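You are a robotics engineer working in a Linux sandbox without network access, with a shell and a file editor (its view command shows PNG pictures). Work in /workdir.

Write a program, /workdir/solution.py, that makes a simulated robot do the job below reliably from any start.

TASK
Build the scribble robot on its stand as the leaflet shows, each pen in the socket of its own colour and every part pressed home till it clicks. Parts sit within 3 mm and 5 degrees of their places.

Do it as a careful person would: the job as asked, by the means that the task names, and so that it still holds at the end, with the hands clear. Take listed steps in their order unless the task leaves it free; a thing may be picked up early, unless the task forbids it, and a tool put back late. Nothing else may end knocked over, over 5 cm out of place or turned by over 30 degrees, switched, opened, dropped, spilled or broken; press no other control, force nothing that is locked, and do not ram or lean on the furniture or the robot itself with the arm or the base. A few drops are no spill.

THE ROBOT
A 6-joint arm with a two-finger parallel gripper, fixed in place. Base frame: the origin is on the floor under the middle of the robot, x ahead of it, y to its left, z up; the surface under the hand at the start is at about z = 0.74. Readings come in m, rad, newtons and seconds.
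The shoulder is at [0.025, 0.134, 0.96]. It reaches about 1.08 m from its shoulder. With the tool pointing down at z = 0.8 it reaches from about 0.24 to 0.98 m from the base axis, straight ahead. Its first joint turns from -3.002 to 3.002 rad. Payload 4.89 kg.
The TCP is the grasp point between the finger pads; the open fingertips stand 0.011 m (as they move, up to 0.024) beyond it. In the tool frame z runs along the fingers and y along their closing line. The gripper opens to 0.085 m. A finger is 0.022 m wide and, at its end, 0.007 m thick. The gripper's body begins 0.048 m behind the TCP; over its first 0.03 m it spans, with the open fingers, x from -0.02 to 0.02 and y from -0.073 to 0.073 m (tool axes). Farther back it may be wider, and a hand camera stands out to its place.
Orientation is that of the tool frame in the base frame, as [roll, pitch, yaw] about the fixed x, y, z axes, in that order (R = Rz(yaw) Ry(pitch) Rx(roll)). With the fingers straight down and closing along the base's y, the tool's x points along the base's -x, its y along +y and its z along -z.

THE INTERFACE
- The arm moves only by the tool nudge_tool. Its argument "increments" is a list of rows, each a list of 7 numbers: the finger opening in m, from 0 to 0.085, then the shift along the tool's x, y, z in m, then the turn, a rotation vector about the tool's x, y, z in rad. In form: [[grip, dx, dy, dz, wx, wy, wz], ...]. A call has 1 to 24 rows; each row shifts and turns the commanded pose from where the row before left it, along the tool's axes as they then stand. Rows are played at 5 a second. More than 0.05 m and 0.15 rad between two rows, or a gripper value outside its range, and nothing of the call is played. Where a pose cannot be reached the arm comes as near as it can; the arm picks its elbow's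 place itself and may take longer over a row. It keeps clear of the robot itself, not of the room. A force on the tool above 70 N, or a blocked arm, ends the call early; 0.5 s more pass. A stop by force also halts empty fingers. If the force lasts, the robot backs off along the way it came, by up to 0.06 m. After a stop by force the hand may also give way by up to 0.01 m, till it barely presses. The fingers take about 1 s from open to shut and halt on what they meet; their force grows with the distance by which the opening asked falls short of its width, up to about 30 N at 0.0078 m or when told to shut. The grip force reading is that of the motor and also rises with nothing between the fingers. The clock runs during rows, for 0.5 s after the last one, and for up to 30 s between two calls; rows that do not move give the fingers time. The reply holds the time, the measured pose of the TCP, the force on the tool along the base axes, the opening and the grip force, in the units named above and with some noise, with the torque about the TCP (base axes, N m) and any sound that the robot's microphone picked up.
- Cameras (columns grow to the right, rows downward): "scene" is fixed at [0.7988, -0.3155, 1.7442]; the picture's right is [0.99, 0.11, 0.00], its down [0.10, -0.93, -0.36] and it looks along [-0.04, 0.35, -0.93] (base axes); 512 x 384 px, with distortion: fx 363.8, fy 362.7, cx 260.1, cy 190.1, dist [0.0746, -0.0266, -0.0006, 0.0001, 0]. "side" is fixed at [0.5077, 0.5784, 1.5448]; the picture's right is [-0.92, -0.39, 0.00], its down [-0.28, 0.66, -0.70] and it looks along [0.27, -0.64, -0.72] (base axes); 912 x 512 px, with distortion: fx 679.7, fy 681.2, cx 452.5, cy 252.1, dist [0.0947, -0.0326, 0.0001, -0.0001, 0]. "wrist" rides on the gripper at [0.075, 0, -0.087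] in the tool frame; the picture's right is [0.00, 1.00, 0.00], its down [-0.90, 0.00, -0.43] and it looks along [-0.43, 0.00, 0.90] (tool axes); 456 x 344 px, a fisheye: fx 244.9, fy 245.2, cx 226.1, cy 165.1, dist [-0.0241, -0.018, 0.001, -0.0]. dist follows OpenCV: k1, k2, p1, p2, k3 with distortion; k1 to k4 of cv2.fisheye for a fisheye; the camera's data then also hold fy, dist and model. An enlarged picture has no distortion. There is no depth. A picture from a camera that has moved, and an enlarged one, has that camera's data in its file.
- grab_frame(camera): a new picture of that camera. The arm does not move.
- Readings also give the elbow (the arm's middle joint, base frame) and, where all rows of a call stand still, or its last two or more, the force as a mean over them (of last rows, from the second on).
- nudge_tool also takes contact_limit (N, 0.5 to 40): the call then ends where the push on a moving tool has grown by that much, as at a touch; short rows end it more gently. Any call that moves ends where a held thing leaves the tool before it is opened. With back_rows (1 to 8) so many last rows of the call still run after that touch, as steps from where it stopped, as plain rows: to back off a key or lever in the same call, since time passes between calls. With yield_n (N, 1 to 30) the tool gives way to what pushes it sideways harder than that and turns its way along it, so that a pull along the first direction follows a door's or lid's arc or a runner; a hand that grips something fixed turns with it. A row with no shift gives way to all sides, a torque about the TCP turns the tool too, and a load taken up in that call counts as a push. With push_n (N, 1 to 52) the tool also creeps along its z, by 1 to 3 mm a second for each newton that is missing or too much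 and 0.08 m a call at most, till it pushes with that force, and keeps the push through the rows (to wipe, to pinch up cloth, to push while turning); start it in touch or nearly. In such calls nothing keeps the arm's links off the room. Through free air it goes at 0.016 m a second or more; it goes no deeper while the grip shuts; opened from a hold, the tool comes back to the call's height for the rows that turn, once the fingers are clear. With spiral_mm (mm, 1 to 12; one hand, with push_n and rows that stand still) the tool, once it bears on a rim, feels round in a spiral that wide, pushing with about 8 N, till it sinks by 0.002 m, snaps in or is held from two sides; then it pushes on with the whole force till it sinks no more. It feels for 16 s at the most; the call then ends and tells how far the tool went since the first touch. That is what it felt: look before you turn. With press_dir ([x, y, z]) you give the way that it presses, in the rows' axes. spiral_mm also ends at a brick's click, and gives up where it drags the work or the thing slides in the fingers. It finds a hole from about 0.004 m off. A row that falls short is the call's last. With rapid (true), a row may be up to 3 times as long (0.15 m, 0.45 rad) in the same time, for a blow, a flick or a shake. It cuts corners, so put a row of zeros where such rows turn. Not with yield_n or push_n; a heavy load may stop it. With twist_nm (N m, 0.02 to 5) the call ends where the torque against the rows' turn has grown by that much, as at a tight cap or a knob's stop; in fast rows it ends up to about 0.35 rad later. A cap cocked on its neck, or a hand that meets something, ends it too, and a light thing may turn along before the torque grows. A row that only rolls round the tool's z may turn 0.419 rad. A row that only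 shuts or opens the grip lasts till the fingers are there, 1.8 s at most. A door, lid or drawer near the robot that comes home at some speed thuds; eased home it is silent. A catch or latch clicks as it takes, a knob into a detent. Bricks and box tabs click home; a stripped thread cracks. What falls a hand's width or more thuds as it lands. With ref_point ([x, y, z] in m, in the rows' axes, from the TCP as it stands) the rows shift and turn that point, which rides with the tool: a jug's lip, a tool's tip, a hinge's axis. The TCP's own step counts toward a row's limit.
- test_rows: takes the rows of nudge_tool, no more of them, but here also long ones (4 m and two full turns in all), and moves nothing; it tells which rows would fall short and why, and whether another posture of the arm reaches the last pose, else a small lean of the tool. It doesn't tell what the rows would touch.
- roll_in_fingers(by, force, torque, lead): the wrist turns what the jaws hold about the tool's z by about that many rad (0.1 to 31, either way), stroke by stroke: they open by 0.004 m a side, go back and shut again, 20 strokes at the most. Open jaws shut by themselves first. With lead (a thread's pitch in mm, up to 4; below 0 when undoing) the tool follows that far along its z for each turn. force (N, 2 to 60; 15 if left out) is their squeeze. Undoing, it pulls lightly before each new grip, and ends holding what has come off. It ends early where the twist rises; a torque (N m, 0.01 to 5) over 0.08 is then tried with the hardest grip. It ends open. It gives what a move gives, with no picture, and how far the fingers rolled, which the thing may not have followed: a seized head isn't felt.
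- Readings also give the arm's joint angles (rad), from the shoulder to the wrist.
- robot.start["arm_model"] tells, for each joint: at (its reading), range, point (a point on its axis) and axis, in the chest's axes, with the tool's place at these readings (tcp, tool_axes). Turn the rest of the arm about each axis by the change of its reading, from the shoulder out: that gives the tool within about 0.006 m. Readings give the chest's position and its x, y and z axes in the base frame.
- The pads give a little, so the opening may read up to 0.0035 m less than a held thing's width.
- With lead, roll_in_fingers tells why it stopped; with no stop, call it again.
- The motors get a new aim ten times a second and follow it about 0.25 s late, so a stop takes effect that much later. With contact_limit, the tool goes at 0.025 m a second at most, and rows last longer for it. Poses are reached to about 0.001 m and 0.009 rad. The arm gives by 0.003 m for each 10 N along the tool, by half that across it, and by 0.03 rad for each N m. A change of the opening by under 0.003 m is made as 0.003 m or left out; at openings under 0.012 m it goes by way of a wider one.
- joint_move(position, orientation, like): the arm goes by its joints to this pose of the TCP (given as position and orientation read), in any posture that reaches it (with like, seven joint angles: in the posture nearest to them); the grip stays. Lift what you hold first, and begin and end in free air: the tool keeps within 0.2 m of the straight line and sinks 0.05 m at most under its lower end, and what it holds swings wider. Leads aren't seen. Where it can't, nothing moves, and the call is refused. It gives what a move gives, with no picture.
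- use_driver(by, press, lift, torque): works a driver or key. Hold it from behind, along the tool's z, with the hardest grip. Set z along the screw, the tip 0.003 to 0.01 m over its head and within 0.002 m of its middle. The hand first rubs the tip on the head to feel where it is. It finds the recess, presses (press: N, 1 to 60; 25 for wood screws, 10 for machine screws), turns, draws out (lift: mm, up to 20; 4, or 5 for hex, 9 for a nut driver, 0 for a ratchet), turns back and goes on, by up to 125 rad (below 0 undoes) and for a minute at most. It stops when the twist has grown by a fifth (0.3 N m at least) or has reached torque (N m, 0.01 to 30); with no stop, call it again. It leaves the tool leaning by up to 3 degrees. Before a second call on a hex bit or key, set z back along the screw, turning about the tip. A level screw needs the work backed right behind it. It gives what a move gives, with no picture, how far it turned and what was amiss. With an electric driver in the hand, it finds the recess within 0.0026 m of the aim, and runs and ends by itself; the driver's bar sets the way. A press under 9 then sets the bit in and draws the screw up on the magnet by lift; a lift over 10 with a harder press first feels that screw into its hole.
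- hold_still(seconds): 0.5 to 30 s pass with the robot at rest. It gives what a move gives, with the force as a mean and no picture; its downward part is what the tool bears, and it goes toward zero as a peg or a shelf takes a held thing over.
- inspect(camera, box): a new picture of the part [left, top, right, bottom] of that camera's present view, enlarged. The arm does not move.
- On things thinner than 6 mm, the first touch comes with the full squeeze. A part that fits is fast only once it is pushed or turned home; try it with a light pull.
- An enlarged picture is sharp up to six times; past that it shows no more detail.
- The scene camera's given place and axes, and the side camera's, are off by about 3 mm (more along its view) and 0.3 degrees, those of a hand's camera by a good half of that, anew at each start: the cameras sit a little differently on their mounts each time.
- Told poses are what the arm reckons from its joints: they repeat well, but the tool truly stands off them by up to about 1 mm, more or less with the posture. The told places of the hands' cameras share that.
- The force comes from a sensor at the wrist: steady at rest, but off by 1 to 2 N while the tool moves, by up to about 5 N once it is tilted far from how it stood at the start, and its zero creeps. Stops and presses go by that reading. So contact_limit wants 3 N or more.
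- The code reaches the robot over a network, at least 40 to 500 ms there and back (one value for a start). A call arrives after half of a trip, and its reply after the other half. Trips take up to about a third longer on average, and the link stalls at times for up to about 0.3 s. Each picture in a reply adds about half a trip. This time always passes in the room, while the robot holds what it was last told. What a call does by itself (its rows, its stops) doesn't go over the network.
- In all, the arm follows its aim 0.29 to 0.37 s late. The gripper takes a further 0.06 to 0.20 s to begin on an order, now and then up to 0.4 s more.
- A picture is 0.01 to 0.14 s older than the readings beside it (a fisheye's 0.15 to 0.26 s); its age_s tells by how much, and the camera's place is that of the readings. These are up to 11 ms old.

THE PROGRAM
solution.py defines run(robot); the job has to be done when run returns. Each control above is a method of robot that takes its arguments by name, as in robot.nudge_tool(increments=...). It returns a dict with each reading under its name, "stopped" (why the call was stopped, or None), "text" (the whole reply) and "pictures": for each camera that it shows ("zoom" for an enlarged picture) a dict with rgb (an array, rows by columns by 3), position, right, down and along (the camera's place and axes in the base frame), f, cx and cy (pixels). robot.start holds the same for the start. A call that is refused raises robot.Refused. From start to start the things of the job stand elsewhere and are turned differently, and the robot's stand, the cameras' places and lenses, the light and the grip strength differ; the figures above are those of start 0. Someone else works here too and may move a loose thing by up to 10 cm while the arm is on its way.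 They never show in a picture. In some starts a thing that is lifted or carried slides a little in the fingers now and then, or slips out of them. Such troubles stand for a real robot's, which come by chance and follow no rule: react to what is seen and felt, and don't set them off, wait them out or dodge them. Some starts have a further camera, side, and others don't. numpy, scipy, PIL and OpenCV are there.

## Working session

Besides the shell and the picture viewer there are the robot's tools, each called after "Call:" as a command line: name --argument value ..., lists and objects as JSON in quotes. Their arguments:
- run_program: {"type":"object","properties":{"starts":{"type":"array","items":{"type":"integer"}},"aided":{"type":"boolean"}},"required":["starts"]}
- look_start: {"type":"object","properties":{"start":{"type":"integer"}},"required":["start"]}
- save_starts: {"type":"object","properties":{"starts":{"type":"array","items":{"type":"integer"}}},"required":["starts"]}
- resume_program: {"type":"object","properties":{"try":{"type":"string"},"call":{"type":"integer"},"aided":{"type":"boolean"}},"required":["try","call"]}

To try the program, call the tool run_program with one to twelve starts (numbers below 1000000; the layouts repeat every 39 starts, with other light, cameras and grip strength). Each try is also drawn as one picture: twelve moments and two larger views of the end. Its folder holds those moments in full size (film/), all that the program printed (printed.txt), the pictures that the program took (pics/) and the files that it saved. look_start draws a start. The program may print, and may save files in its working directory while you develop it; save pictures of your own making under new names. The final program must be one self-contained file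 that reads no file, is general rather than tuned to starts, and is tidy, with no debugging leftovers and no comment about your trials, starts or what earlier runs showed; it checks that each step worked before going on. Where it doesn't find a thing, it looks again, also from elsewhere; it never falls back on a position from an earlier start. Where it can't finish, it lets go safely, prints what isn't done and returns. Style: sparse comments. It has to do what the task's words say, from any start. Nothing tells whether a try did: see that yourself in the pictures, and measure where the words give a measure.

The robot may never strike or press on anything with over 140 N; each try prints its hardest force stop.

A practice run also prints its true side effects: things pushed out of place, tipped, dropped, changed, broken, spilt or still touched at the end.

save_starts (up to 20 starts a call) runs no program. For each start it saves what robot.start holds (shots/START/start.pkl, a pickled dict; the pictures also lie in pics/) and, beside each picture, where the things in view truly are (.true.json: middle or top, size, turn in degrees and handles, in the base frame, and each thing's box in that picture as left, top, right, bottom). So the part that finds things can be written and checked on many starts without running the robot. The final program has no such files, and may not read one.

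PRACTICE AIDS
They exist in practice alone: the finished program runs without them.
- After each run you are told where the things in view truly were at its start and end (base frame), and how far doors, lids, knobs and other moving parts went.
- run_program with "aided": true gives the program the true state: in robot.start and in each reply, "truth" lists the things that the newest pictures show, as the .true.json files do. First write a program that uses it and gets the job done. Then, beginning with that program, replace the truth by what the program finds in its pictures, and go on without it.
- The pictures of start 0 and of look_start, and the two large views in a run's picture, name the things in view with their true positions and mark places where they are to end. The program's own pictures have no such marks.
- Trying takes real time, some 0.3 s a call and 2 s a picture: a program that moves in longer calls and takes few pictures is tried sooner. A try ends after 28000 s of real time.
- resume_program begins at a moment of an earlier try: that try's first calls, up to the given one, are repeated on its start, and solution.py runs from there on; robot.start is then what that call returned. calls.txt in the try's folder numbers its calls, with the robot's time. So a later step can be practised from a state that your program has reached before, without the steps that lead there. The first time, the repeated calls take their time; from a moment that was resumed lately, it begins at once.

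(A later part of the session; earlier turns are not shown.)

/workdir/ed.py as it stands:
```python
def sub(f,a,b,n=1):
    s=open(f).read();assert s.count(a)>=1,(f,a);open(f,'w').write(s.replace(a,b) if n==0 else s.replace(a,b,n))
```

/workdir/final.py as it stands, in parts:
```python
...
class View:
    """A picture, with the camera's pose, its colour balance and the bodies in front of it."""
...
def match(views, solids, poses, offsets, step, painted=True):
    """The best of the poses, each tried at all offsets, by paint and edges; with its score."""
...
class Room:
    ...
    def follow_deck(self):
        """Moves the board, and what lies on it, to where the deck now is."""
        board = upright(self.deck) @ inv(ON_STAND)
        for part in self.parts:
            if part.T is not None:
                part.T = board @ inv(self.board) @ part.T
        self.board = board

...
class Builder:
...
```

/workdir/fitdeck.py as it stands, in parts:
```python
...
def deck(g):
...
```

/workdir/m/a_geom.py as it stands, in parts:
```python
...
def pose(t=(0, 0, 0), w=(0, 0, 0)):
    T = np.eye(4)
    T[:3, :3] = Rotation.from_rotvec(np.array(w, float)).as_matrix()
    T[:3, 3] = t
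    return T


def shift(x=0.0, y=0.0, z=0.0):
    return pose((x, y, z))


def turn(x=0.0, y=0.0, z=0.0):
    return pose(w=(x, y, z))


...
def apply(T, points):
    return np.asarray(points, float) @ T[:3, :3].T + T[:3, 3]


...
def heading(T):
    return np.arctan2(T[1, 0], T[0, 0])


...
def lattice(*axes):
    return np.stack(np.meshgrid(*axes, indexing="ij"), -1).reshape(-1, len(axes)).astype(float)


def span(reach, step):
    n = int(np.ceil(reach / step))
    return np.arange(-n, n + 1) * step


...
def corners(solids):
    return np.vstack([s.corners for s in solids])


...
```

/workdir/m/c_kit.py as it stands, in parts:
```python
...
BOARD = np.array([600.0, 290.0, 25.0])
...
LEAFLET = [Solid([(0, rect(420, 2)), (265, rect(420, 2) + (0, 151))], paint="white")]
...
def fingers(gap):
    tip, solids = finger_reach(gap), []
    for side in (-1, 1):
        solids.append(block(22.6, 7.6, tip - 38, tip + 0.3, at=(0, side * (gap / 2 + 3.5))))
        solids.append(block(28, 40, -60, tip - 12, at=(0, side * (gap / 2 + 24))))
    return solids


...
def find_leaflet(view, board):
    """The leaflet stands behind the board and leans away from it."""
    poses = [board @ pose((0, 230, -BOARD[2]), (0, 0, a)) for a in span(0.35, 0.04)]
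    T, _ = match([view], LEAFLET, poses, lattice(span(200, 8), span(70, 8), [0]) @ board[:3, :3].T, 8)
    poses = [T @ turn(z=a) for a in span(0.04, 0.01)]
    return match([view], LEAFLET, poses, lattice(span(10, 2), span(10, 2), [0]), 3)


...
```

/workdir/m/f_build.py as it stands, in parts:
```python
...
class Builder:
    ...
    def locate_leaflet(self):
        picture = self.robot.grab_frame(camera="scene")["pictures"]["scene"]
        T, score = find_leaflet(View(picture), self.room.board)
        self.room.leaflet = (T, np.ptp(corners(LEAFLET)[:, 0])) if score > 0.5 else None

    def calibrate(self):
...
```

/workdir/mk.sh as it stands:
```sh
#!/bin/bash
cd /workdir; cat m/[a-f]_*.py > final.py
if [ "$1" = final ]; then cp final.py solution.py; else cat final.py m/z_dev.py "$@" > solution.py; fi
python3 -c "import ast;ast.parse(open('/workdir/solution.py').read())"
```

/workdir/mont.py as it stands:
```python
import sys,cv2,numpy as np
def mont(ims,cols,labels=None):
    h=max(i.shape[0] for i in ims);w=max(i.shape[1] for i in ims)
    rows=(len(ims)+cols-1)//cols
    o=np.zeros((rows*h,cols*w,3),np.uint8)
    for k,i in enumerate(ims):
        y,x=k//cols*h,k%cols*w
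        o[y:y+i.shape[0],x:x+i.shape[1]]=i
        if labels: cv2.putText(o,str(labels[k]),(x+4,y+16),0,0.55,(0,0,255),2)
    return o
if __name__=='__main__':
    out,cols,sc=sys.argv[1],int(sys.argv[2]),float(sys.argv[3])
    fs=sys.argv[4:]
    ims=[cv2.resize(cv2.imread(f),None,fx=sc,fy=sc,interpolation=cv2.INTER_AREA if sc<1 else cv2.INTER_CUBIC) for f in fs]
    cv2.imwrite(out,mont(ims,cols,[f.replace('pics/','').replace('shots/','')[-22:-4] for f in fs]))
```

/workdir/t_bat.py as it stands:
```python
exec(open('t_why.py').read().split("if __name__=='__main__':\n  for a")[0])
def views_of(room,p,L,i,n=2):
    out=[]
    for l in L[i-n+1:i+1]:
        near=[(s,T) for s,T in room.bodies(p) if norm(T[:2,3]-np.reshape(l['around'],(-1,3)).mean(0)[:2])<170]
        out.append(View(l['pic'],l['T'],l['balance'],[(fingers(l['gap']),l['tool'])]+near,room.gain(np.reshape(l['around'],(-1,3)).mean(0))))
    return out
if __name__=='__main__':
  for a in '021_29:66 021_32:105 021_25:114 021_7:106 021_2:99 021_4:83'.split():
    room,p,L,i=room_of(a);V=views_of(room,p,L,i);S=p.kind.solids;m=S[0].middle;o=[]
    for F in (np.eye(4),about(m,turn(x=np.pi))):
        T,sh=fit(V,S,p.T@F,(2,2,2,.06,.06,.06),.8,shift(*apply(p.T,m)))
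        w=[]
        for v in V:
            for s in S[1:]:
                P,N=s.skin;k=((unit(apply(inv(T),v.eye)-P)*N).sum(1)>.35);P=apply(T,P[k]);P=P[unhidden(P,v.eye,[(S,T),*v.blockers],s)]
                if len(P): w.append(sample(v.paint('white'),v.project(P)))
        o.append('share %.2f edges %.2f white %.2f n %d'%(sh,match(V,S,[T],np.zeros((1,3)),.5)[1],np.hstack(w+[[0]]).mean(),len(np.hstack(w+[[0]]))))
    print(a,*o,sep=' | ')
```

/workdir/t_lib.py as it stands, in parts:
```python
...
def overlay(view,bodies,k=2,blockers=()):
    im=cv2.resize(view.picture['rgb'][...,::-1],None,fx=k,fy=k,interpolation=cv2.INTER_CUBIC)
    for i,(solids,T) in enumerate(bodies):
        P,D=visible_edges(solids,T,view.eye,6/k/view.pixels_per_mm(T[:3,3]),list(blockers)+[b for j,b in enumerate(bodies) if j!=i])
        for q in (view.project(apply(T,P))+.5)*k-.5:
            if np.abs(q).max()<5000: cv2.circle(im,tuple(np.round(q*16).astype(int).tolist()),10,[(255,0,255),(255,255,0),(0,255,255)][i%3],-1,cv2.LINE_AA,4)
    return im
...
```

```bash
cd /workdir && ./mk.sh final && cat t_leaf.py && cat t_lib.py && ls shots | head -50 && ls shots/0 shots/0/pics 2>/dev/null; ls runs | tail -5; cat m/z_dev.py
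```

```text
exec(open('t_ex.py').read().split("DBG=[]")[0])
LEAF=[Solid([(0,rect(420,2)),(265,rect(420,2)+(0,151))],paint='white')]
def find(V,board):
    poses=[board@pose((0,220,-25),(0,0,a)) for a in span(.3,.04)]
    T,s=match(V,LEAF,poses,lattice(span(200,8),span(80,8),[0])@board[:3,:3].T,8)
    return match(V,LEAF,[T@turn(z=a) for a in span(.04,.01)],lattice(span(10,2),span(10,2),[0]),3)
for r in sorted(glob.glob('runs/020_*'))+sorted(glob.glob('runs/021_*')):
    n=int(r.split('start')[1]);L=pickle.load(open(r+'/log.pkl','rb'));l=L[0];B=next(x['board'] for x in L if x['board'] is not None)
    s=pickle.load(open(f'shots/{n}/start.pkl','rb'));o=[];bal=L[10]['balance']
    for V in ([View(l['pic'],l['T'],bal,[(fingers(85),l['tool'])])],[View(s['pictures']['scene'])]):
        t=time.time();T,sc=find(V,B);R=inv(B)@T;o.append('%.2f u %.0f v %.0f yaw %.0f near %.0f'%(sc,R[0,3],R[1,3],np.degrees(heading(R)),R[1,3]-210*abs(R[1,0])))
    print(n,*o,'%.1f'%(time.time()-t),sep=' | ')
import pickle,sys,glob,time
for f in ('a_geom','b_fit'): exec(open(f'm/{f}.py').read())
from mont import mont
np.set_printoptions(precision=2,suppress=True,linewidth=200)
def overlay(view,bodies,k=2,blockers=()):
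    im=cv2.resize(view.picture['rgb'][...,::-1],None,fx=k,fy=k,interpolation=cv2.INTER_CUBIC)
    for i,(solids,T) in enumerate(bodies):
        P,D=visible_edges(solids,T,view.eye,6/k/view.pixels_per_mm(T[:3,3]),list(blockers)+[b for j,b in enumerate(bodies) if j!=i])
        for q in (view.project(apply(T,P))+.5)*k-.5:
            if np.abs(q).max()<5000: cv2.circle(im,tuple(np.round(q*16).astype(int).tolist()),10,[(255,0,255),(255,255,0),(0,255,255)][i%3],-1,cv2.LINE_AA,4)
    return im
M0=None
def wview(l,mount):
    A=camera_pose(l['pic']);A[:3,3]=l['p']*1000
    return View(l['pic'],A@mount)
CAM=pose(w=(0,0,0));CAM[:3,:3]=np.array([[0,1,0],[-.9026,0,-.4305],[-.4305,0,.9026]]).T
NOM=shift(*(CAM[:3,:3].T@[75,0,-87]))
0
1
10
11
12
13
14
15
16
17
18
19
2
20
21
22
23
24
25
26
27
28
29
3
30
31
32
33
34
35
36
37
38
4
5
6
7
8
9
shots/0:
pics
start.pkl

shots/0/pics:
000_scene.json
000_scene.png
000_scene.true.json
000_side.json
000_side.png
000_side.true.json
000_wrist.json
000_wrist.png
000_wrist.true.json
027_start121
027_start122
027_start123
027_start124
027_start125

# ===== development only =====
import pickle, time, traceback, sys
np.set_printoptions(precision=2, suppress=True, linewidth=220)
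LOG, OUT, CTX = [], [], {}
def say(*a):
    OUT.append(' '.join(map(str, a)))
def rel(T):
    return 'None' if T is None else '%s %s' % (np.round(T[:3, 3], 2), np.round(np.degrees(rotvec(T)), 1))
_take, _look, _fit, _match, _nudge, _run, _lying, _plan = Arm.take, Arm.look, fit, match, Arm.nudge, run, find_lying, Planner.plan
def take(self, r):
    CTX['r'] = r
    return _take(self, r)
def look(self, around=None, radius=0.0, blockers=(), gain=1.0):
    v = _look(self, around, radius, blockers, gain)
    b = CTX.get('b');f = sys._getframe(1)
    while f.f_code.co_name in ('look', '<listcomp>'): f = f.f_back
    LOG.append(dict(tag=f.f_code.co_name, pic=v.picture, T=v.T, tool=self.T, gap=self.gap, balance=self.balance, deck=b.room.deck, board=b.room.board, around=around,
                    held=b.held and b.held.name, grip=b.grip, fits=[], truth=CTX['r'].get('truth'), t=CTX['r']['time_s'], part=CTX.get('part'),
                    parts=[(p.name, p.T, p.home, p.seat, p.fitted) for p in b.room.parts]))
    return v
def fit(views, solids, T, *a, **k):
    B, share = _fit(views, solids, T, *a, **k)
    b = CTX['b'];name = 'deck' if solids is DECK else next(p.name for p in b.room.parts if p.kind.solids is solids)
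    LOG[-1]['fits'].append((name, T, B, share))
    tag = LOG[-1]['tag']
    if tag in ('measure_grip', 'examine'):
        CTX.setdefault('sh', []).append('%.2f/%.2f' % (CTX['score'], share))
    elif name == 'deck':
        say('  #%d deck  sc %.2f sh %.2f  d %s' % (len(LOG) - 1, CTX['score'], share, rel(inv(b.room.deck) @ B)))
    else:
        say('  #%d %s sc %.2f sh %.2f  on board %s' % (len(LOG) - 1, name, CTX['painted'], share, rel(inv(b.room.board) @ B)))
    return B, share
def match(*a):
    T, s = _match(*a);CTX['score'] = s
    if len(a) == 5: CTX['painted'] = s
    return T, s
def find_lying(kind, views, spot, floors):
    CTX['sh'] = [];t = time.process_time();T, s = _lying(kind, views, spot, floors);B = inv(CTX['b'].room.board)
    LOG[-1]['fits'].append((CTX['part'], T, T, s))
    say('  #%d EXAMINE' % (len(LOG) - 1), apply(B, spot).round(), 'n', len(views), 'low %.1f' % apply(B @ T, corners(kind.solids))[:, 2].min(), 'score %.2f' % s, apply(B @ T, kind.solids[0].middle), 'axis', (B @ T)[:3, 2], 'cpu %.1f' % (time.process_time() - t))
    return T, s
def plan(self):
    t = time.process_time();r = _plan(self)
    if not r: return say('  NOPLAN cpu %.1f' % (time.process_time() - t))
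    pick, put, direct = r;g = pick.grasp
    say('  plan', 'direct' if direct else 'STAGE ' + rel(inv(self.room.board) @ put.T), 'ROUGH' * bool(g.swing), 'w %.1f %.1f' % (g.width, g.opening), 'tips', apply(g.tool, (0, 0, finger_reach(g.width))).round(1), 'tilt %.0f/%.0f' % tuple(180 - np.degrees(lean(x.T @ g.tool)) for x in (pick, put)),
        'back', pick.back, 'out', pick.out, 'cpu %.1f' % (time.process_time() - t))
    return r
Planner.plan = plan
def nudge(self, steps, **o):
    ok = _nudge(self, steps, **o);r = CTX['r'];b = CTX.get('b');CTX['calls'] = CTX.get('calls', 0) + 1
    heard = [l for l in r['text'].splitlines() if 'heard' in l]
    off = inv(b.room.deck @ b.held.seat) @ self.T @ b.grip if b and b.held else None
    if o or heard or not ok or (off is not None and abs(off[:2, 3]).max() < 3):
        where = rel(shift(z=-b.held.kind.nose) @ off @ shift(z=b.held.kind.nose)) if off is not None else ''
        st = r['stopped'] or ''
        say('    t%.0f' % r['time_s'], *o.values(), where, 'F', r['contact_force'], 'gap %.1f' % self.gap, 'ff %.0f' % r['finger_force'], *heard, 'touch' if 'as much as was asked' in st else '!STOP ' + st[:70] if st else '')
    return ok
Arm.take, Arm.look, Arm.nudge = take, look, nudge
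def traced(name):
    f = getattr(Builder, name)
    def g(self, *a, **k):
        names = [x.name for x in a if isinstance(x, Part)]
        if names: CTX['part'] = names[0]
        say('==', name, *names, 't%.0f' % CTX['r']['time_s'], 'call', CTX.get('calls', 0) + len(LOG) + 1)
        try:
            return f(self, *a, **k)
        except Trouble as e:
            if not hasattr(e, 'said'): say('!! TROUBLE in', name, e);e.said = 1
            raise
        finally:
            if name == 'survey':
                for p in self.room.parts: say('   ', p.name, rel(p.home))
            if name == 'calibrate': say('    mount', rel(inv(self.arm.told_mount) @ self.arm.mount), 'deck', rel(self.room.deck), self.arm.balance)
    setattr(Builder, name, g)
for _n in ('locate_deck', 'calibrate', 'survey', 'advance', 'insert', 'search', 'lay_down', 'put_aside'):
    traced(_n)
_ll = Builder.locate_leaflet
def locate_leaflet(self):
    _ll(self);say('  leaflet', self.room.leaflet and rel(inv(self.room.board) @ self.room.leaflet[0]))
Builder.locate_leaflet = locate_leaflet
_mg = Builder.measure_grip
def measure_grip(self, *a, **k):
    G = self.grip;CTX['sh'] = []
    try:
        return _mg(self, *a, **k)
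    finally:
        c = apply(inv(G), (0, 0, 18));D = shift(*-c) @ inv(G) @ self.grip @ shift(*c);big = norm(D[:3, 3]) > 1.2 or norm(rotvec(D)) > .035
        say('  #%d grip' % (len(LOG) - 1), *CTX['sh'], 'd', rel(D), '!SLID ' + self.held.name if big else '')
Builder.measure_grip = measure_grip
_init = Builder.__init__
def init(self, robot):
    CTX.pop('b', None);_init(self, robot);CTX['b'] = self
Builder.__init__ = init
def run(robot):
    try:
        _run(robot)
    except Exception:
        say(traceback.format_exc());print(traceback.format_exc()[-300:]);robot.grab_frame(camera='scene');robot.grab_frame(camera='wrist')
    finally:
        open('trace.txt', 'w').write('\n'.join(OUT) + '\n')
        pickle.dump(LOG, open('log.pkl', 'wb'))
        print('slid', sum('!SLID' in l for l in OUT), 'snaps', sum('heard' in l and 'snap' in l for l in OUT), 'cpu %.0f' % time.process_time())
```

```bash
cd /workdir && export OMP_NUM_THREADS=1 OPENBLAS_NUM_THREADS=1 && head -30 t_ex.py && cat > t_leaf2.py <<'E'
exec(open('t_ex.py').read().split("DBG=[]")[0])
ims=[]
for r in sorted(glob.glob('runs/027_*'))+sorted(glob.glob('runs/026_*'))[:4]:
    L=pickle.load(open(r+'/log.pkl','rb'));B=next(x['board'] for x in L if x['board'] is not None)
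    import os
    fs=sorted(glob.glob(r+'/pics/*scene.png'))
    print(r,len(fs),fs[:2], sorted(glob.glob(r+'/pics/*'))[:6])
E
python3 t_leaf2.py
```

```text
exec(open('t_bat.py').read().split("if __name__=='__main__':\n  for a")[0])
from mont import mont
exec(open('t_lib.py').read().split('np.set_printoptions(precision=2,suppress=True,linewidth=200)')[1].split('M0=None')[0])
np.set_printoptions(precision=2,suppress=True,linewidth=200)
DBG=[]
def one(a):
    room,p,L,i=room_of(a);n=1
    while L[i-n]['tag']=='examine' and not L[i-n]['fits']: n+=1
    V=views_of(room,p,L,i,n);S=p.kind.solids;DBG.clear();t=time.process_time()
    T,sc=find_lying(p.kind,V,np.array(L[i]['around']),room.floors(np.array(L[i]['around'])));B=inv(room.board)@T
    txt=f"{a} {p.name} n{n} old {L[i]['fits'][-1][3]:.2f} new {sc:.2f} {apply(B,S[0].middle).round(1)} low {apply(B,corners(S))[:,2].min():.1f} axis {B[:3,2]} {[(s,float(f),r) for s,f,r in DBG]} {time.process_time()-t:.0f}s"
    return txt,cv2.resize(overlay(V[-1],[(S,T)],1.0),(260,260),interpolation=cv2.INTER_AREA)
if __name__=='__main__':
    from multiprocessing import Pool
    cv2.setNumThreads(1);ims=[]
    with Pool(2) as P:
        for txt,im in P.imap(one,sys.argv[1:]): print(txt,flush=True);ims.append(im)
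    cv2.imwrite('v/a.png',mont(ims,7,sys.argv[1:]))
runs/027_start115 12 ['runs/027_start115/pics/000_scene.png', 'runs/027_start115/pics/042_scene.png'] ['runs/027_start115/pics/000_scene.json', 'runs/027_start115/pics/000_scene.png', 'runs/027_start115/pics/000_side.json', 'runs/027_start115/pics/000_side.png', 'runs/027_start115/pics/000_wrist.json', 'runs/027_start115/pics/000_wrist.png']
runs/027_start116 23 ['runs/027_start116/pics/000_scene.png', 'runs/027_start116/pics/040_scene.png'] ['runs/027_start116/pics/000_scene.json', 'runs/027_start116/pics/000_scene.png', 'runs/027_start116/pics/000_side.json', 'runs/027_start116/pics/000_side.png', 'runs/027_start116/pics/000_wrist.json', 'runs/027_start116/pics/000_wrist.png']
runs/027_start119 17 ['runs/027_start119/pics/000_scene.png', 'runs/027_start119/pics/040_scene.png'] ['runs/027_start119/pics/000_scene.json', 'runs/027_start119/pics/000_scene.png', 'runs/027_start119/pics/000_side.json', 'runs/027_start119/pics/000_side.png', 'runs/027_start119/pics/000_wrist.json', 'runs/027_start119/pics/000_wrist.png']
runs/027_start121 8 ['runs/027_start121/pics/000_scene.png', 'runs/027_start121/pics/040_scene.png'] ['runs/027_start121/pics/000_scene.json', 'runs/027_start121/pics/000_scene.png', 'runs/027_start121/pics/000_side.json', 'runs/027_start121/pics/000_side.png', 'runs/027_start121/pics/000_wrist.json', 'runs/027_start121/pics/000_wrist.png']
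runs/027_start122 17 ['runs/027_start122/pics/000_scene.png', 'runs/027_start122/pics/039_scene.png'] ['runs/027_start122/pics/000_scene.json', 'runs/027_start122/pics/000_scene.png', 'runs/027_start122/pics/000_side.json', 'runs/027_start122/pics/000_side.png', 'runs/027_start122/pics/000_wrist.json', 'runs/027_start122/pics/000_wrist.png']
runs/027_start123 13 ['runs/027_start123/pics/000_scene.png', 'runs/027_start123/pics/039_scene.png'] ['runs/027_start123/pics/000_scene.json', 'runs/027_start123/pics/000_scene.png', 'runs/027_start123/pics/000_side.json', 'runs/027_start123/pics/000_side.png', 'runs/027_start123/pics/000_wrist.json', 'runs/027_start123/pics/000_wrist.png']
runs/027_start124 14 ['runs/027_start124/pics/000_scene.png', 'runs/027_start124/pics/039_scene.png'] ['runs/027_start124/pics/000_scene.json', 'runs/027_start124/pics/000_scene.png', 'runs/027_start124/pics/000_side.json', 'runs/027_start124/pics/000_side.png', 'runs/027_start124/pics/000_wrist.json', 'runs/027_start124/pics/000_wrist.png']
runs/027_start125 21 ['runs/027_start125/pics/000_scene.png', 'runs/027_start125/pics/040_scene.png'] ['runs/027_start125/pics/000_scene.json', 'runs/027_start125/pics/000_scene.png', 'runs/027_start125/pics/000_side.json', 'runs/027_start125/pics/000_side.png', 'runs/027_start125/pics/000_wrist.json', 'runs/027_start125/pics/000_wrist.png']
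runs/026_start113 17 ['runs/026_start113/pics/000_scene.png', 'runs/026_start113/pics/037_scene.png'] ['runs/026_start113/pics/000_scene.json', 'runs/026_start113/pics/000_scene.png', 'runs/026_start113/pics/000_side.json', 'runs/026_start113/pics/000_side.png', 'runs/026_start113/pics/000_wrist.json', 'runs/026_start113/pics/000_wrist.png']
runs/026_start114 11 ['runs/026_start114/pics/000_scene.png', 'runs/026_start114/pics/042_scene.png'] ['runs/026_start114/pics/000_scene.json', 'runs/026_start114/pics/000_scene.png', 'runs/026_start114/pics/000_side.json', 'runs/026_start114/pics/000_side.png', 'runs/026_start114/pics/000_wrist.json', 'runs/026_start114/pics/000_wrist.png']
runs/026_start115 10 ['runs/026_start115/pics/000_scene.png', 'runs/026_start115/pics/042_scene.png'] ['runs/026_start115/pics/000_scene.json', 'runs/026_start115/pics/000_scene.png', 'runs/026_start115/pics/000_side.json', 'runs/026_start115/pics/000_side.png', 'runs/026_start115/pics/000_wrist.json', 'runs/026_start115/pics/000_wrist.png']
runs/026_start116 23 ['runs/026_start116/pics/000_scene.png', 'runs/026_start116/pics/039_scene.png'] ['runs/026_start116/pics/000_scene.json', 'runs/026_start116/pics/000_scene.png', 'runs/026_start116/pics/000_side.json', 'runs/026_start116/pics/000_side.png', 'runs/026_start116/pics/000_wrist.json', 'runs/026_start116/pics/000_wrist.png']
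```

```bash
cd /workdir && export OMP_NUM_THREADS=1 OPENBLAS_NUM_THREADS=1 && cat t_bat.py | head -20; cat runs/027_start125/pics/040_scene.json; cat > t_leaf2.py <<'E'
exec(open('t_ex.py').read().split("DBG=[]")[0])
import json
ims=[];names=[]
def load(f):
    c=json.load(open(f[:-4]+'.json'));c['rgb']=cv2.imread(f)[...,::-1].copy();return c
for r in sorted(glob.glob('runs/027_*')):
    L=pickle.load(open(r+'/log.pkl','rb'));B=next(x['board'] for x in L if x['board'] is not None)
    f=sorted(glob.glob(r+'/pics/*scene.png'))[1]
    V=View(load(f));T,s=find_leaflet(V,B);R=inv(B)@T
    print(r,'%.2f u %.0f v %.0f yaw %.0f'%(s,R[0,3],R[1,3],np.degrees(heading(R))))
    ims.append(overlay(V,[(LEAFLET,T)],1.0));names.append(r[-3:])
cv2.imwrite('v/a.png',mont(ims,4,names))
E
python3 t_leaf2.py
```

```text
exec(open('t_why.py').read().split("if __name__=='__main__':\n  for a")[0])
def views_of(room,p,L,i,n=2):
    out=[]
    for l in L[i-n+1:i+1]:
        near=[(s,T) for s,T in room.bodies(p) if norm(T[:2,3]-np.reshape(l['around'],(-1,3)).mean(0)[:2])<170]
        out.append(View(l['pic'],l['T'],l['balance'],[(fingers(l['gap']),l['tool'])]+near,room.gain(np.reshape(l['around'],(-1,3)).mean(0))))
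    return out
if __name__=='__main__':
  for a in '021_29:66 021_32:105 021_25:114 021_7:106 021_2:99 021_4:83'.split():
    room,p,L,i=room_of(a);V=views_of(room,p,L,i);S=p.kind.solids;m=S[0].middle;o=[]
    for F in (np.eye(4),about(m,turn(x=np.pi))):
        T,sh=fit(V,S,p.T@F,(2,2,2,.06,.06,.06),.8,shift(*apply(p.T,m)))
        w=[]
        for v in V:
            for s in S[1:]:
                P,N=s.skin;k=((unit(apply(inv(T),v.eye)-P)*N).sum(1)>.35);P=apply(T,P[k]);P=P[unhidden(P,v.eye,[(S,T),*v.blockers],s)]
                if len(P): w.append(sample(v.paint('white'),v.project(P)))
        o.append('share %.2f edges %.2f white %.2f n %d'%(sh,match(V,S,[T],np.zeros((1,3)),.5)[1],np.hstack(w+[[0]]).mean(),len(np.hstack(w+[[0]]))))
    print(a,*o,sep=' | ')
{"position": [0.4361, -0.3393, 1.8818], "right": [0.6177, -0.7864, 0.0], "down": [-0.7388, -0.5803, -0.3426], "along": [0.2694, 0.2117, -0.9395], "f": 513.1, "cx": 260.1, "cy": 190.1, "fy": 511.5, "dist": [0.0746, -0.0266, -0.0006, 0.0001, 0], "model": "radial", "age_s": 0.067}runs/027_start115 0.47 u -139 v 208 yaw -10
runs/027_start116 0.62 u 33 v 186 yaw 1
runs/027_start119 0.47 u 36 v 221 yaw -15
runs/027_start121 0.64 u 25 v 229 yaw 2
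runs/027_start122 0.52 u 76 v 210 yaw 5
runs/027_start123 0.72 u -48 v 225 yaw -6
runs/027_start124 0.40 u -73 v 217 yaw 14
runs/027_start125 0.38 u 100 v 168 yaw -5
```

View /workdir/v/a.png

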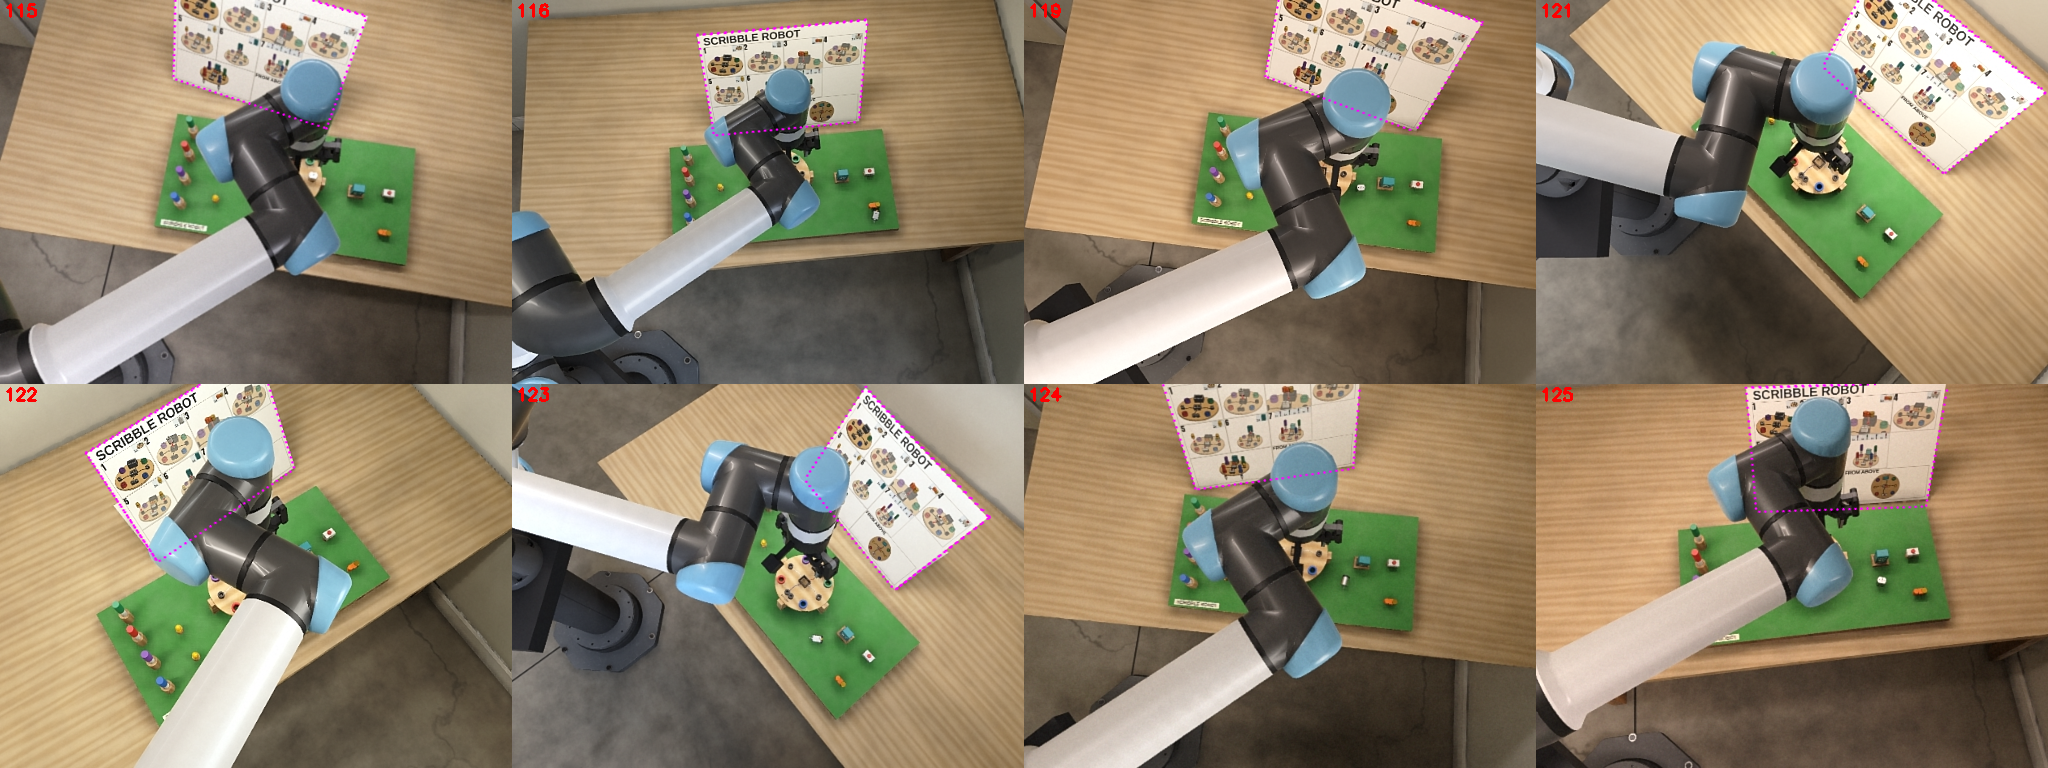

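```bash
cd /workdir && export OMP_NUM_THREADS=1 OPENBLAS_NUM_THREADS=1 && cat > t_leaf2.py <<'E'
exec(open('t_ex.py').read().split("DBG=[]")[0])
import json,os
def load(f):
    c=json.load(open(f[:-4]+'.json'));c['rgb']=cv2.imread(f)[...,::-1].copy();return c
def one(r):
    if not os.path.exists(r+'/log.pkl'): return None
    fs=sorted(glob.glob(r+'/pics/*scene.png'))
    if len(fs)<2: return None
    L=pickle.load(open(r+'/log.pkl','rb'));B=next(x['board'] for x in L if x['board'] is not None)
    o=[]
    for f in (fs[0],fs[1]):
        V=View(load(f));T,s=find_leaflet(V,B);R=inv(B)@T
        o.append('%.2f u %4.0f v %4.0f yaw %3.0f'%(s,R[0,3],R[1,3],np.degrees(heading(R))))
    # no leaflet there: mirrored board
    T,s=find_leaflet(V,B@turn(z=np.pi));o.append('none %.2f'%s)
    return r[5:]+' '+' | '.join(o)
from multiprocessing import Pool
cv2.setNumThreads(1)
with Pool(2) as P:
    for t in P.imap(one,sorted(glob.glob('runs/02[3-7]_*'))):
        if t: print(t,flush=True)
E
python3 t_leaf2.py
```

```text
023_start41 0.66 u   39 v  215 yaw -14 | 0.61 u   39 v  215 yaw -14 | none 0.32
023_start43 0.65 u   26 v  225 yaw   2 | 0.52 u   35 v  217 yaw   5 | none 0.28
023_start46 0.69 u  -80 v  225 yaw  15 | 0.56 u  -80 v  225 yaw  15 | none 0.36
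023_start50 0.75 u  104 v  219 yaw  13 | 0.75 u  104 v  219 yaw  13 | none 0.33
023_start55 0.76 u  -29 v  227 yaw -10 | 0.69 u  -29 v  227 yaw -10 | none 0.43
023_start58 0.68 u   25 v  242 yaw -13 | 0.59 u   25 v  242 yaw -14 | none 0.31
023_start63 0.53 u   80 v  195 yaw  -2 | 0.36 u   84 v  157 yaw  -1 | none 0.43
023_start73 0.80 u  -18 v  240 yaw   2 | 0.77 u  -18 v  240 yaw   2 | none 0.24
024_start44 0.72 u   88 v  206 yaw   5 | 0.70 u   88 v  206 yaw   5 | none 0.23
024_start49 0.45 u  -64 v  225 yaw  -5 | 0.45 u  -64 v  225 yaw  -5 | none 0.30
024_start55 0.76 u  -28 v  229 yaw -10 | 0.69 u  -29 v  227 yaw -10 | none 0.43
024_start60 0.47 u   47 v  231 yaw   2 | 0.33 u   55 v  211 yaw   7 | none 0.30
024_start63 0.53 u   80 v  195 yaw  -2 | 0.35 u   88 v  152 yaw   6 | none 0.43
024_start67 0.50 u   41 v  207 yaw   1 | 0.37 u   33 v  218 yaw  -3 | none 0.32
024_start71 0.44 u -133 v  224 yaw  -6 | 0.36 u -136 v  224 yaw  -7 | none 0.41
024_start73 0.80 u  -18 v  240 yaw   2 | 0.77 u  -18 v  240 yaw   2 | none 0.24
025_start101 0.68 u  -25 v  218 yaw   4 | 0.61 u  -24 v  219 yaw   5 | none 0.37
025_start108 0.70 u  -61 v  217 yaw -11 | 0.70 u  -61 v  217 yaw -11 | none 0.38
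026_start113 0.73 u   92 v  221 yaw  17 | 0.73 u   92 v  221 yaw  17 | none 0.14
026_start114 0.79 u -108 v  221 yaw  -9 | 0.80 u -108 v  221 yaw  -9 | none 0.40
026_start115 0.57 u -139 v  208 yaw -10 | 0.46 u -139 v  208 yaw -10 | none 0.42
026_start116 0.79 u   33 v  186 yaw   1 | 0.62 u   33 v  186 yaw   1 | none 0.31
026_start117 0.65 u  -16 v  241 yaw  -1 | 0.63 u  -17 v  242 yaw  -1 | none 0.41
026_start118 0.68 u  -43 v  233 yaw -13 | 0.48 u  -49 v  197 yaw -13 | none 0.27
026_start119 0.57 u   36 v  221 yaw -15 | 0.47 u   36 v  221 yaw -15 | none 0.38
026_start120 0.63 u  -32 v  235 yaw   1 | 0.62 u  -32 v  235 yaw   1 | none 0.40
027_start115 0.57 u -136 v  208 yaw -10 | 0.47 u -139 v  208 yaw -10 | none 0.42
027_start116 0.79 u   33 v  186 yaw   1 | 0.62 u   33 v  186 yaw   1 | none 0.31
027_start119 0.57 u   36 v  221 yaw -15 | 0.47 u   36 v  221 yaw -15 | none 0.38
027_start121 0.67 u   25 v  229 yaw   2 | 0.64 u   25 v  229 yaw   2 | none 0.25
027_start122 0.71 u   77 v  211 yaw   5 | 0.52 u   76 v  210 yaw   5 | none 0.26
027_start123 0.81 u  -48 v  225 yaw  -6 | 0.72 u  -48 v  225 yaw  -6 | none 0.43
027_start124 0.49 u  -72 v  222 yaw  15 | 0.40 u  -73 v  217 yaw  14 | none 0.34
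027_start125 0.47 u  102 v  172 yaw  -5 | 0.38 u  100 v  168 yaw  -5 | none 0.21
```

```bash
cd /workdir && export OMP_NUM_THREADS=1 OPENBLAS_NUM_THREADS=1 && cat > t_leaf2.py <<'E'
exec(open('t_ex.py').read().split("DBG=[]")[0])
import json,os
def load(f):
    c=json.load(open(f[:-4]+'.json'));c['rgb']=cv2.imread(f)[...,::-1].copy();return c
def find(views, board):
    poses = [board @ pose((0, 230, -BOARD[2]), (0, 0, a)) for a in span(0.35, 0.04)]
    T, _ = match(views, LEAFLET, poses, lattice(span(200, 8), span(70, 8), [0]) @ board[:3, :3].T, 8)
    poses = [T @ turn(z=a) for a in span(0.04, 0.01)]
    return match(views, LEAFLET, poses, lattice(span(10, 2), span(10, 2), [0]), 3)
def one(r):
    if not os.path.exists(r+'/log.pkl'): return None
    fs=sorted(glob.glob(r+'/pics/*scene.png'))
    if len(fs)<2: return None
    L=pickle.load(open(r+'/log.pkl','rb'));B=next(x['board'] for x in L if x['board'] is not None)
    l=[x for x in L[8:] if x['tag']=='locate_deck'][0]
    W=View(l['pic'],l['T'],l['balance'],[(fingers(l['gap']),l['tool'])])
    S0,S1=View(load(fs[0])),View(load(fs[1]))
    o=[]
    for V in ([S0],[W],[W,S1]):
        T,s=find(V,B);R=inv(B)@T
        o.append('%.2f u %4.0f v %4.0f yaw %3.0f'%(s,R[0,3],R[1,3],np.degrees(heading(R))))
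    T2,s=find([W,S1],B@turn(z=np.pi));o.append('none %.2f'%s)
    return r[5:]+' '+' | '.join(o),overlay(W,[(LEAFLET,T)],1.0)
from multiprocessing import Pool
cv2.setNumThreads(1);ims=[]
with Pool(2) as P:
    for t in P.imap(one,sorted(glob.glob('runs/02[3-7]_*'))):
        if t: print(t[0],flush=True);ims.append(t[1])
cv2.imwrite('v/a.png',mont(ims[-8:],4,['']*8))
E
python3 t_leaf2.py
```

```text
023_start41 0.66 u   39 v  215 yaw -14 | 0.43 u   46 v  159 yaw  -1 | 0.53 u   39 v  215 yaw -14 | none 0.23
023_start43 0.65 u   26 v  225 yaw   2 | 0.44 u   -9 v  159 yaw  -0 | 0.40 u   13 v  160 yaw  -1 | none 0.21
023_start46 0.69 u  -80 v  225 yaw  15 | 0.43 u  -10 v  159 yaw   0 | 0.46 u  -68 v  218 yaw  19 | none 0.24
023_start50 0.75 u  104 v  219 yaw  13 | 0.41 u   61 v  159 yaw  -0 | 0.58 u  104 v  219 yaw  13 | none 0.21
023_start55 0.76 u  -29 v  227 yaw -10 | 0.44 u   51 v  155 yaw  -0 | 0.55 u  -28 v  229 yaw -10 | none 0.26
023_start58 0.68 u   25 v  242 yaw -13 | 0.40 u   33 v  159 yaw  -0 | 0.47 u   20 v  242 yaw -14 | none 0.20
023_start63 0.53 u   80 v  195 yaw  -2 | 0.43 u   65 v  157 yaw  -0 | 0.36 u   94 v  158 yaw  -0 | none 0.27
023_start73 0.80 u  -18 v  240 yaw   2 | 0.42 u  -19 v  161 yaw   0 | 0.58 u  -18 v  241 yaw   2 | none 0.19
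024_start44 0.72 u   88 v  206 yaw   5 | 0.42 u   52 v  162 yaw  -1 | 0.55 u   88 v  206 yaw   5 | none 0.20
024_start49 0.45 u  -64 v  225 yaw  -5 | 0.41 u   57 v  159 yaw  -1 | 0.41 u  -73 v  159 yaw   1 | none 0.23
024_start55 0.76 u  -28 v  229 yaw -10 | 0.44 u   48 v  155 yaw   0 | 0.55 u  -28 v  229 yaw -10 | none 0.26
024_start60 0.47 u   47 v  231 yaw   2 | 0.40 u   30 v  158 yaw  -2 | 0.30 u   21 v  163 yaw  -5 | none 0.22
024_start63 0.53 u   80 v  195 yaw  -2 | 0.44 u   65 v  157 yaw  -0 | 0.41 u   81 v  192 yaw  -2 | none 0.27
024_start67 0.50 u   41 v  207 yaw   1 | 0.43 u   36 v  159 yaw   0 | 0.37 u   27 v  158 yaw  -1 | none 0.21
024_start71 0.44 u -133 v  224 yaw  -6 | 0.43 u  -10 v  161 yaw  -0 | 0.30 u -153 v  175 yaw -16 | none 0.27
024_start73 0.80 u  -18 v  240 yaw   2 | 0.43 u  -16 v  161 yaw  -0 | 0.58 u  -17 v  239 yaw   2 | none 0.20
025_start101 0.68 u  -25 v  218 yaw   4 | 0.42 u  -24 v  160 yaw  -0 | 0.48 u  -23 v  221 yaw   5 | none 0.23
025_start108 0.70 u  -61 v  217 yaw -11 | 0.44 u   47 v  159 yaw  -1 | 0.54 u  -59 v  217 yaw -10 | none 0.25
026_start113 0.73 u   92 v  221 yaw  17 | 0.44 u   46 v  159 yaw   1 | 0.57 u   92 v  221 yaw  17 | none 0.15
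026_start114 0.79 u -108 v  221 yaw  -9 | 0.41 u   15 v  159 yaw  -0 | 0.63 u -108 v  221 yaw  -9 | none 0.22
026_start115 0.57 u -139 v  208 yaw -10 | 0.39 u   -6 v  162 yaw   2 | 0.37 u -142 v  178 yaw -14 | none 0.28
026_start116 0.79 u   33 v  186 yaw   1 | 0.41 u   21 v  161 yaw  -0 | 0.51 u   33 v  186 yaw   1 | none 0.24
026_start117 0.65 u  -16 v  241 yaw  -1 | 0.43 u  -25 v  159 yaw  -0 | 0.46 u  -18 v  241 yaw  -1 | none 0.24
026_start118 0.68 u  -43 v  233 yaw -13 | 0.42 u   37 v  161 yaw  -0 | 0.46 u  -40 v  230 yaw -13 | none 0.19
026_start119 0.57 u   36 v  221 yaw -15 | 0.46 u   32 v  219 yaw -15 | 0.47 u   35 v  219 yaw -14 | none 0.26
026_start120 0.63 u  -32 v  235 yaw   1 | 0.43 u  -55 v  157 yaw  -0 | 0.51 u  -28 v  231 yaw   2 | none 0.26
027_start115 0.57 u -136 v  208 yaw -10 | 0.45 u  -14 v  161 yaw   0 | 0.40 u -123 v  163 yaw   1 | none 0.29
027_start116 0.79 u   33 v  186 yaw   1 | 0.41 u   20 v  159 yaw  -0 | 0.51 u   33 v  186 yaw   1 | none 0.24
027_start119 0.57 u   36 v  221 yaw -15 | 0.46 u   32 v  219 yaw -15 | 0.46 u   35 v  219 yaw -14 | none 0.27
027_start121 0.67 u   25 v  229 yaw   2 | 0.45 u   12 v  162 yaw   0 | 0.51 u   25 v  229 yaw   2 | none 0.20
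027_start122 0.71 u   77 v  211 yaw   5 | 0.41 u   52 v  159 yaw  -1 | 0.47 u   80 v  211 yaw   5 | none 0.18
027_start123 0.81 u  -48 v  225 yaw  -6 | 0.44 u   49 v  157 yaw   1 | 0.56 u  -49 v  226 yaw  -6 | none 0.27
027_start124 0.49 u  -72 v  222 yaw  15 | 0.43 u  -67 v  217 yaw  19 | 0.41 u  -72 v  225 yaw  15 | none 0.21
027_start125 0.47 u  102 v  172 yaw  -5 | 0.41 u   50 v  161 yaw  -0 | 0.34 u   73 v  160 yaw   1 | none 0.16
```

View /workdir/v/a.png

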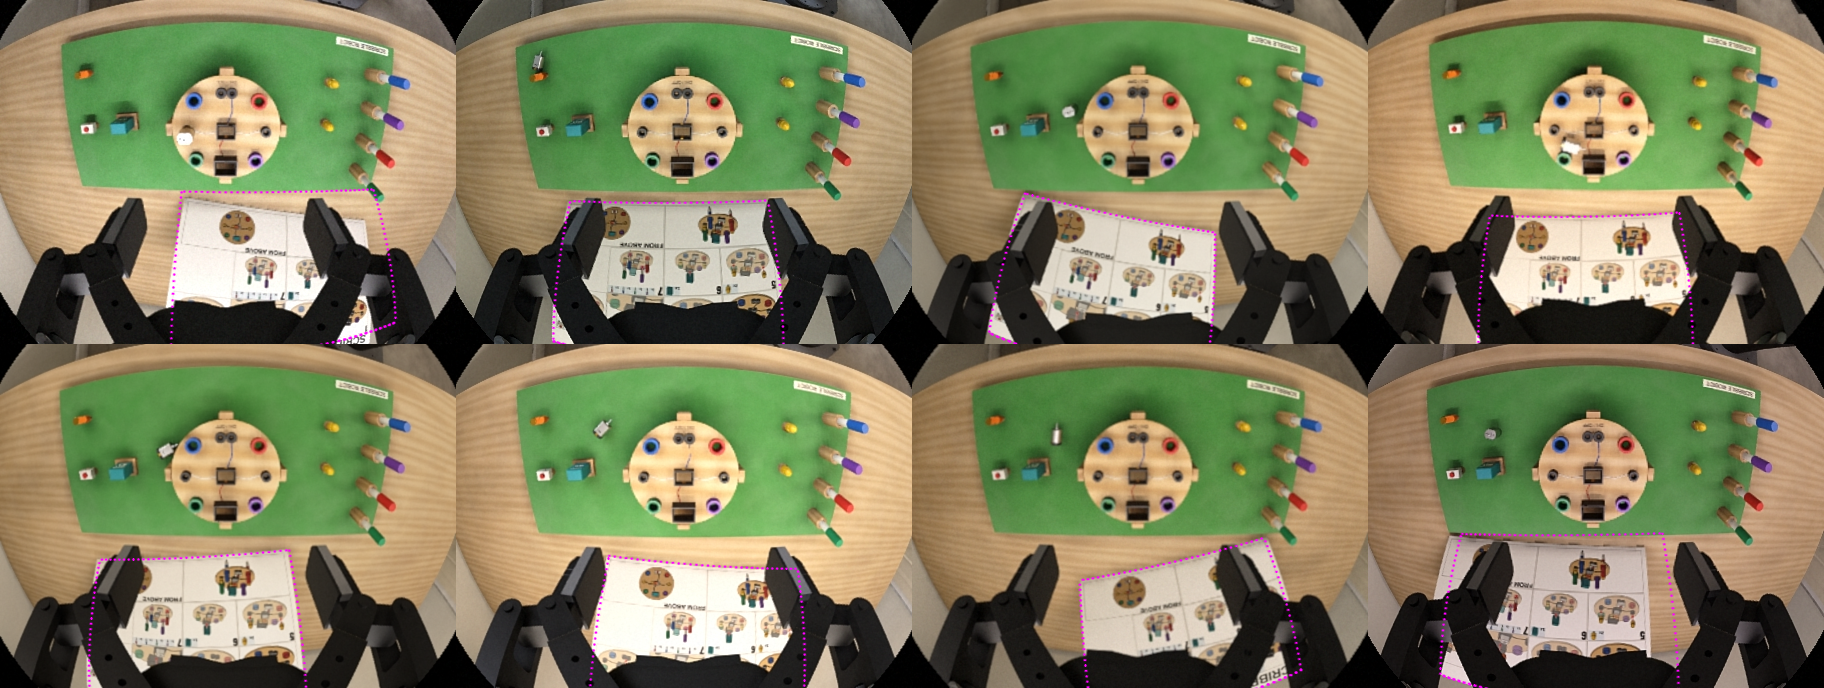

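```bash
cd /workdir && python3 - <<'E'
from ed import sub
sub('m/f_build.py','''        picture = self.robot.grab_frame(camera="scene")["pictures"]["scene"]
        T, score = find_leaflet(View(picture), self.room.board)
        self.room.leaflet = (T, np.ptp(corners(LEAFLET)[:, 0])) if score > 0.5 else None
''','''        """Finds the leaflet in a new picture or, if the arm now hides too much of it, in the first one."""
        self.room.leaflet = None
        for reading, least in ((self.robot.grab_frame(camera="scene"), 0.55), (self.robot.start, 0.44)):
            T, score = find_leaflet(View(reading["pictures"]["scene"]), self.room.board)
            if score > least:
                self.room.leaflet = T, np.ptp(corners(LEAFLET)[:, 0])
                return
''')
E
grep -h "TROUBLE" runs/02[0-5]_*/trace.txt | sort | uniq -c | sort -rn; grep -l "not where it was seen" runs/02[0-5]_*/printed.txt | while read f; do echo $f; grep "not where" $f; done; cat m/y_drop.py
```

```text
    226 !! TROUBLE in insert it slipped out of the fingers
    164 !! TROUBLE in fetch the hand cannot get at it
     55 !! TROUBLE in locate_deck the deck was not found
     22 !! TROUBLE in insert the deck is not where it was seen
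     22 !! TROUBLE in insert it did not click
     20 !! TROUBLE in advance the hand cannot get at it
     18 !! TROUBLE in search it was not found
     18 !! TROUBLE in fetch it is not where it was seen
     15 !! TROUBLE in push_free the hand cannot get at it
      6 !! TROUBLE in fetch the fingers did not close on it
      6 !! TROUBLE in advance the fingers did not close on it
      5 !! TROUBLE in lay_down it slipped out of the fingers
      4 !! TROUBLE in fetch the fingers met something
      4 !! TROUBLE in advance it slipped out of the fingers
      2 !! TROUBLE in insert it is not in its place
      1 !! TROUBLE in insert it did not enter its socket
      1 !! TROUBLE in fetch it was not found
      1 !! TROUBLE in fetch it slipped out of the fingers
      1 !! TROUBLE in advance the fingers met something
runs/021_start2/printed.txt
FAILED purple pen: the deck is not where it was seen
FAILED green pen: the deck is not where it was seen
FAILED blue pen: it is not where it was seen
runs/021_start25/printed.txt
FAILED blue pen: the deck is not where it was seen
DROP_P=1.0;LIFT=0.0
RNG=np.random.default_rng(0);DROPPED={}
_nudge2=Arm.nudge
def nudge2(self,steps,**o):
    b=CTX.get('b');f=sys._getframe(1);names=[]
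    while f: names.append(f.f_code.co_name);f=f.f_back
    if b and b.held and 'travel' in names and not o:
        mode=DROPPED.setdefault(b.held.name,RNG.choice(['none','lift','cross'],p=[1-DROP_P,DROP_P*LIFT,DROP_P*(1-LIFT)]))
        side=norm(sum(S[:2,3] for S in steps))>40
        if mode=='lift' or mode=='cross' and side and len(steps)>5:
            DROPPED[b.held.name]='none'
            k=int(RNG.integers(0,max(1,len(steps)-(4 if side else 0))*(.85 if side else 1)+1))
            rows=[[(0 if i<k else (self.gap+6)/1000),*(S[:3,3]/1000).tolist(),*rotvec(S).tolist()] for i,S in enumerate((steps+[np.eye(4)]*2)[:k+2])]
            self.take(self.robot.nudge_tool(increments=rows));say('  DROPPED',b.held.name,mode,'at row',k,'of',len(steps))
            self.take(self.robot.nudge_tool(increments=[[(self.gap+6)/1000]+[0]*6]));self.jaws(0)
            return False
    return _nudge2(self,steps,**o)
Arm.nudge=nudge2
_run2=_run
def _run(robot):
    global RNG
    RNG=np.random.default_rng(int(np.sum(robot.start['pictures']['scene']['rgb'])))
    builder=Builder(robot);builder.prepare()
    import io,contextlib
    for part in builder.room.parts:
        try:
            with contextlib.redirect_stdout(io.StringIO()): builder.fit_part(part)
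        except Trouble as e:
            print('FAILED',part.name,e);say('FAILED',part.name,e);builder.leave();robot.grab_frame(camera='scene')
            if part.name=='motor' or 'deck' in str(e): break
    builder.leave();print('dropped',sum('DROPPED' in l for l in OUT),'troubles',sum('!! TROUBLE' in l for l in OUT))
```

```bash
cd /workdir && export OMP_NUM_THREADS=1 OPENBLAS_NUM_THREADS=1 && cat > m/y_move.py <<'E'
_adv=Builder.advance;DONE=set()
def advance2(self,part):
    room=self.room
    mode=int(np.sum(self.robot.start['pictures']['scene']['rgb']))%3
    rng=np.random.default_rng(int(np.sum(self.robot.start['pictures']['scene']['rgb'])))
    if part.name=='motor' and 'm' not in DONE:
        DONE.add('m');a=rng.uniform(0,6.28);u=apply(inv(room.board),part.T[:3,3])
        part.T=room.board@pose((np.sign(u[0])*rng.uniform(110,150),u[1]+rng.choice([-60,60]),0),(0,0,a));part.home=inv(room.board)@part.T;print('motor belief moved')
    if part.name==('switch','first lamp','purple pen')[mode] and 'b' not in DONE:
        DONE.add('b');d=room.board[:3,:3]@(rng.choice([-60,-25,25,60]),rng.choice([-20,-45]),0)
        room.deck=shift(*d)@room.deck@turn(z=rng.uniform(-.2,.2));room.follow_deck();print('board belief moved',d.round(),part.name)
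    return _adv(self,part)
Builder.advance=advance2
E
./mk.sh m/y_move.py; timeout 300 python3 t_why2.py 027_125:184 2>&1 | tail -5; cat t_why2.py
```

```text
027_125:184 purple pen [-249.  192.  -11.] STAGE lean 111->90 tilt 41/20 6s
exec(open('t_why.py').read().split("if __name__=='__main__':\n  for a")[0])
def one(a):
    room,p,L,i=room_of(a);pl=Planner(room,p);t=time.time();r=pl.plan();B=inv(room.board)
    if r: o='direct' if r[2] else 'STAGE lean %.0f->%.0f'%(np.degrees(lean(p.T)),np.degrees(lean(r[1].T)));o+=' tilt %d/%d'%(tilt(r[0]),tilt(r[1]))+' ROUGH w%.0f'%(r[0].grasp.opening-8)*bool(r[0].grasp.swing)
    else:
        o='FAIL'
    return '%s %s %s %s %.0fs'%(a,p.name,apply(B@p.T,p.kind.solids[0].middle).round(),o,time.time()-t)
if __name__=='__main__':
    from multiprocessing import Pool
    with Pool(2) as P:
        for txt in P.imap(one,sys.argv[1:]): print(txt,flush=True)
```

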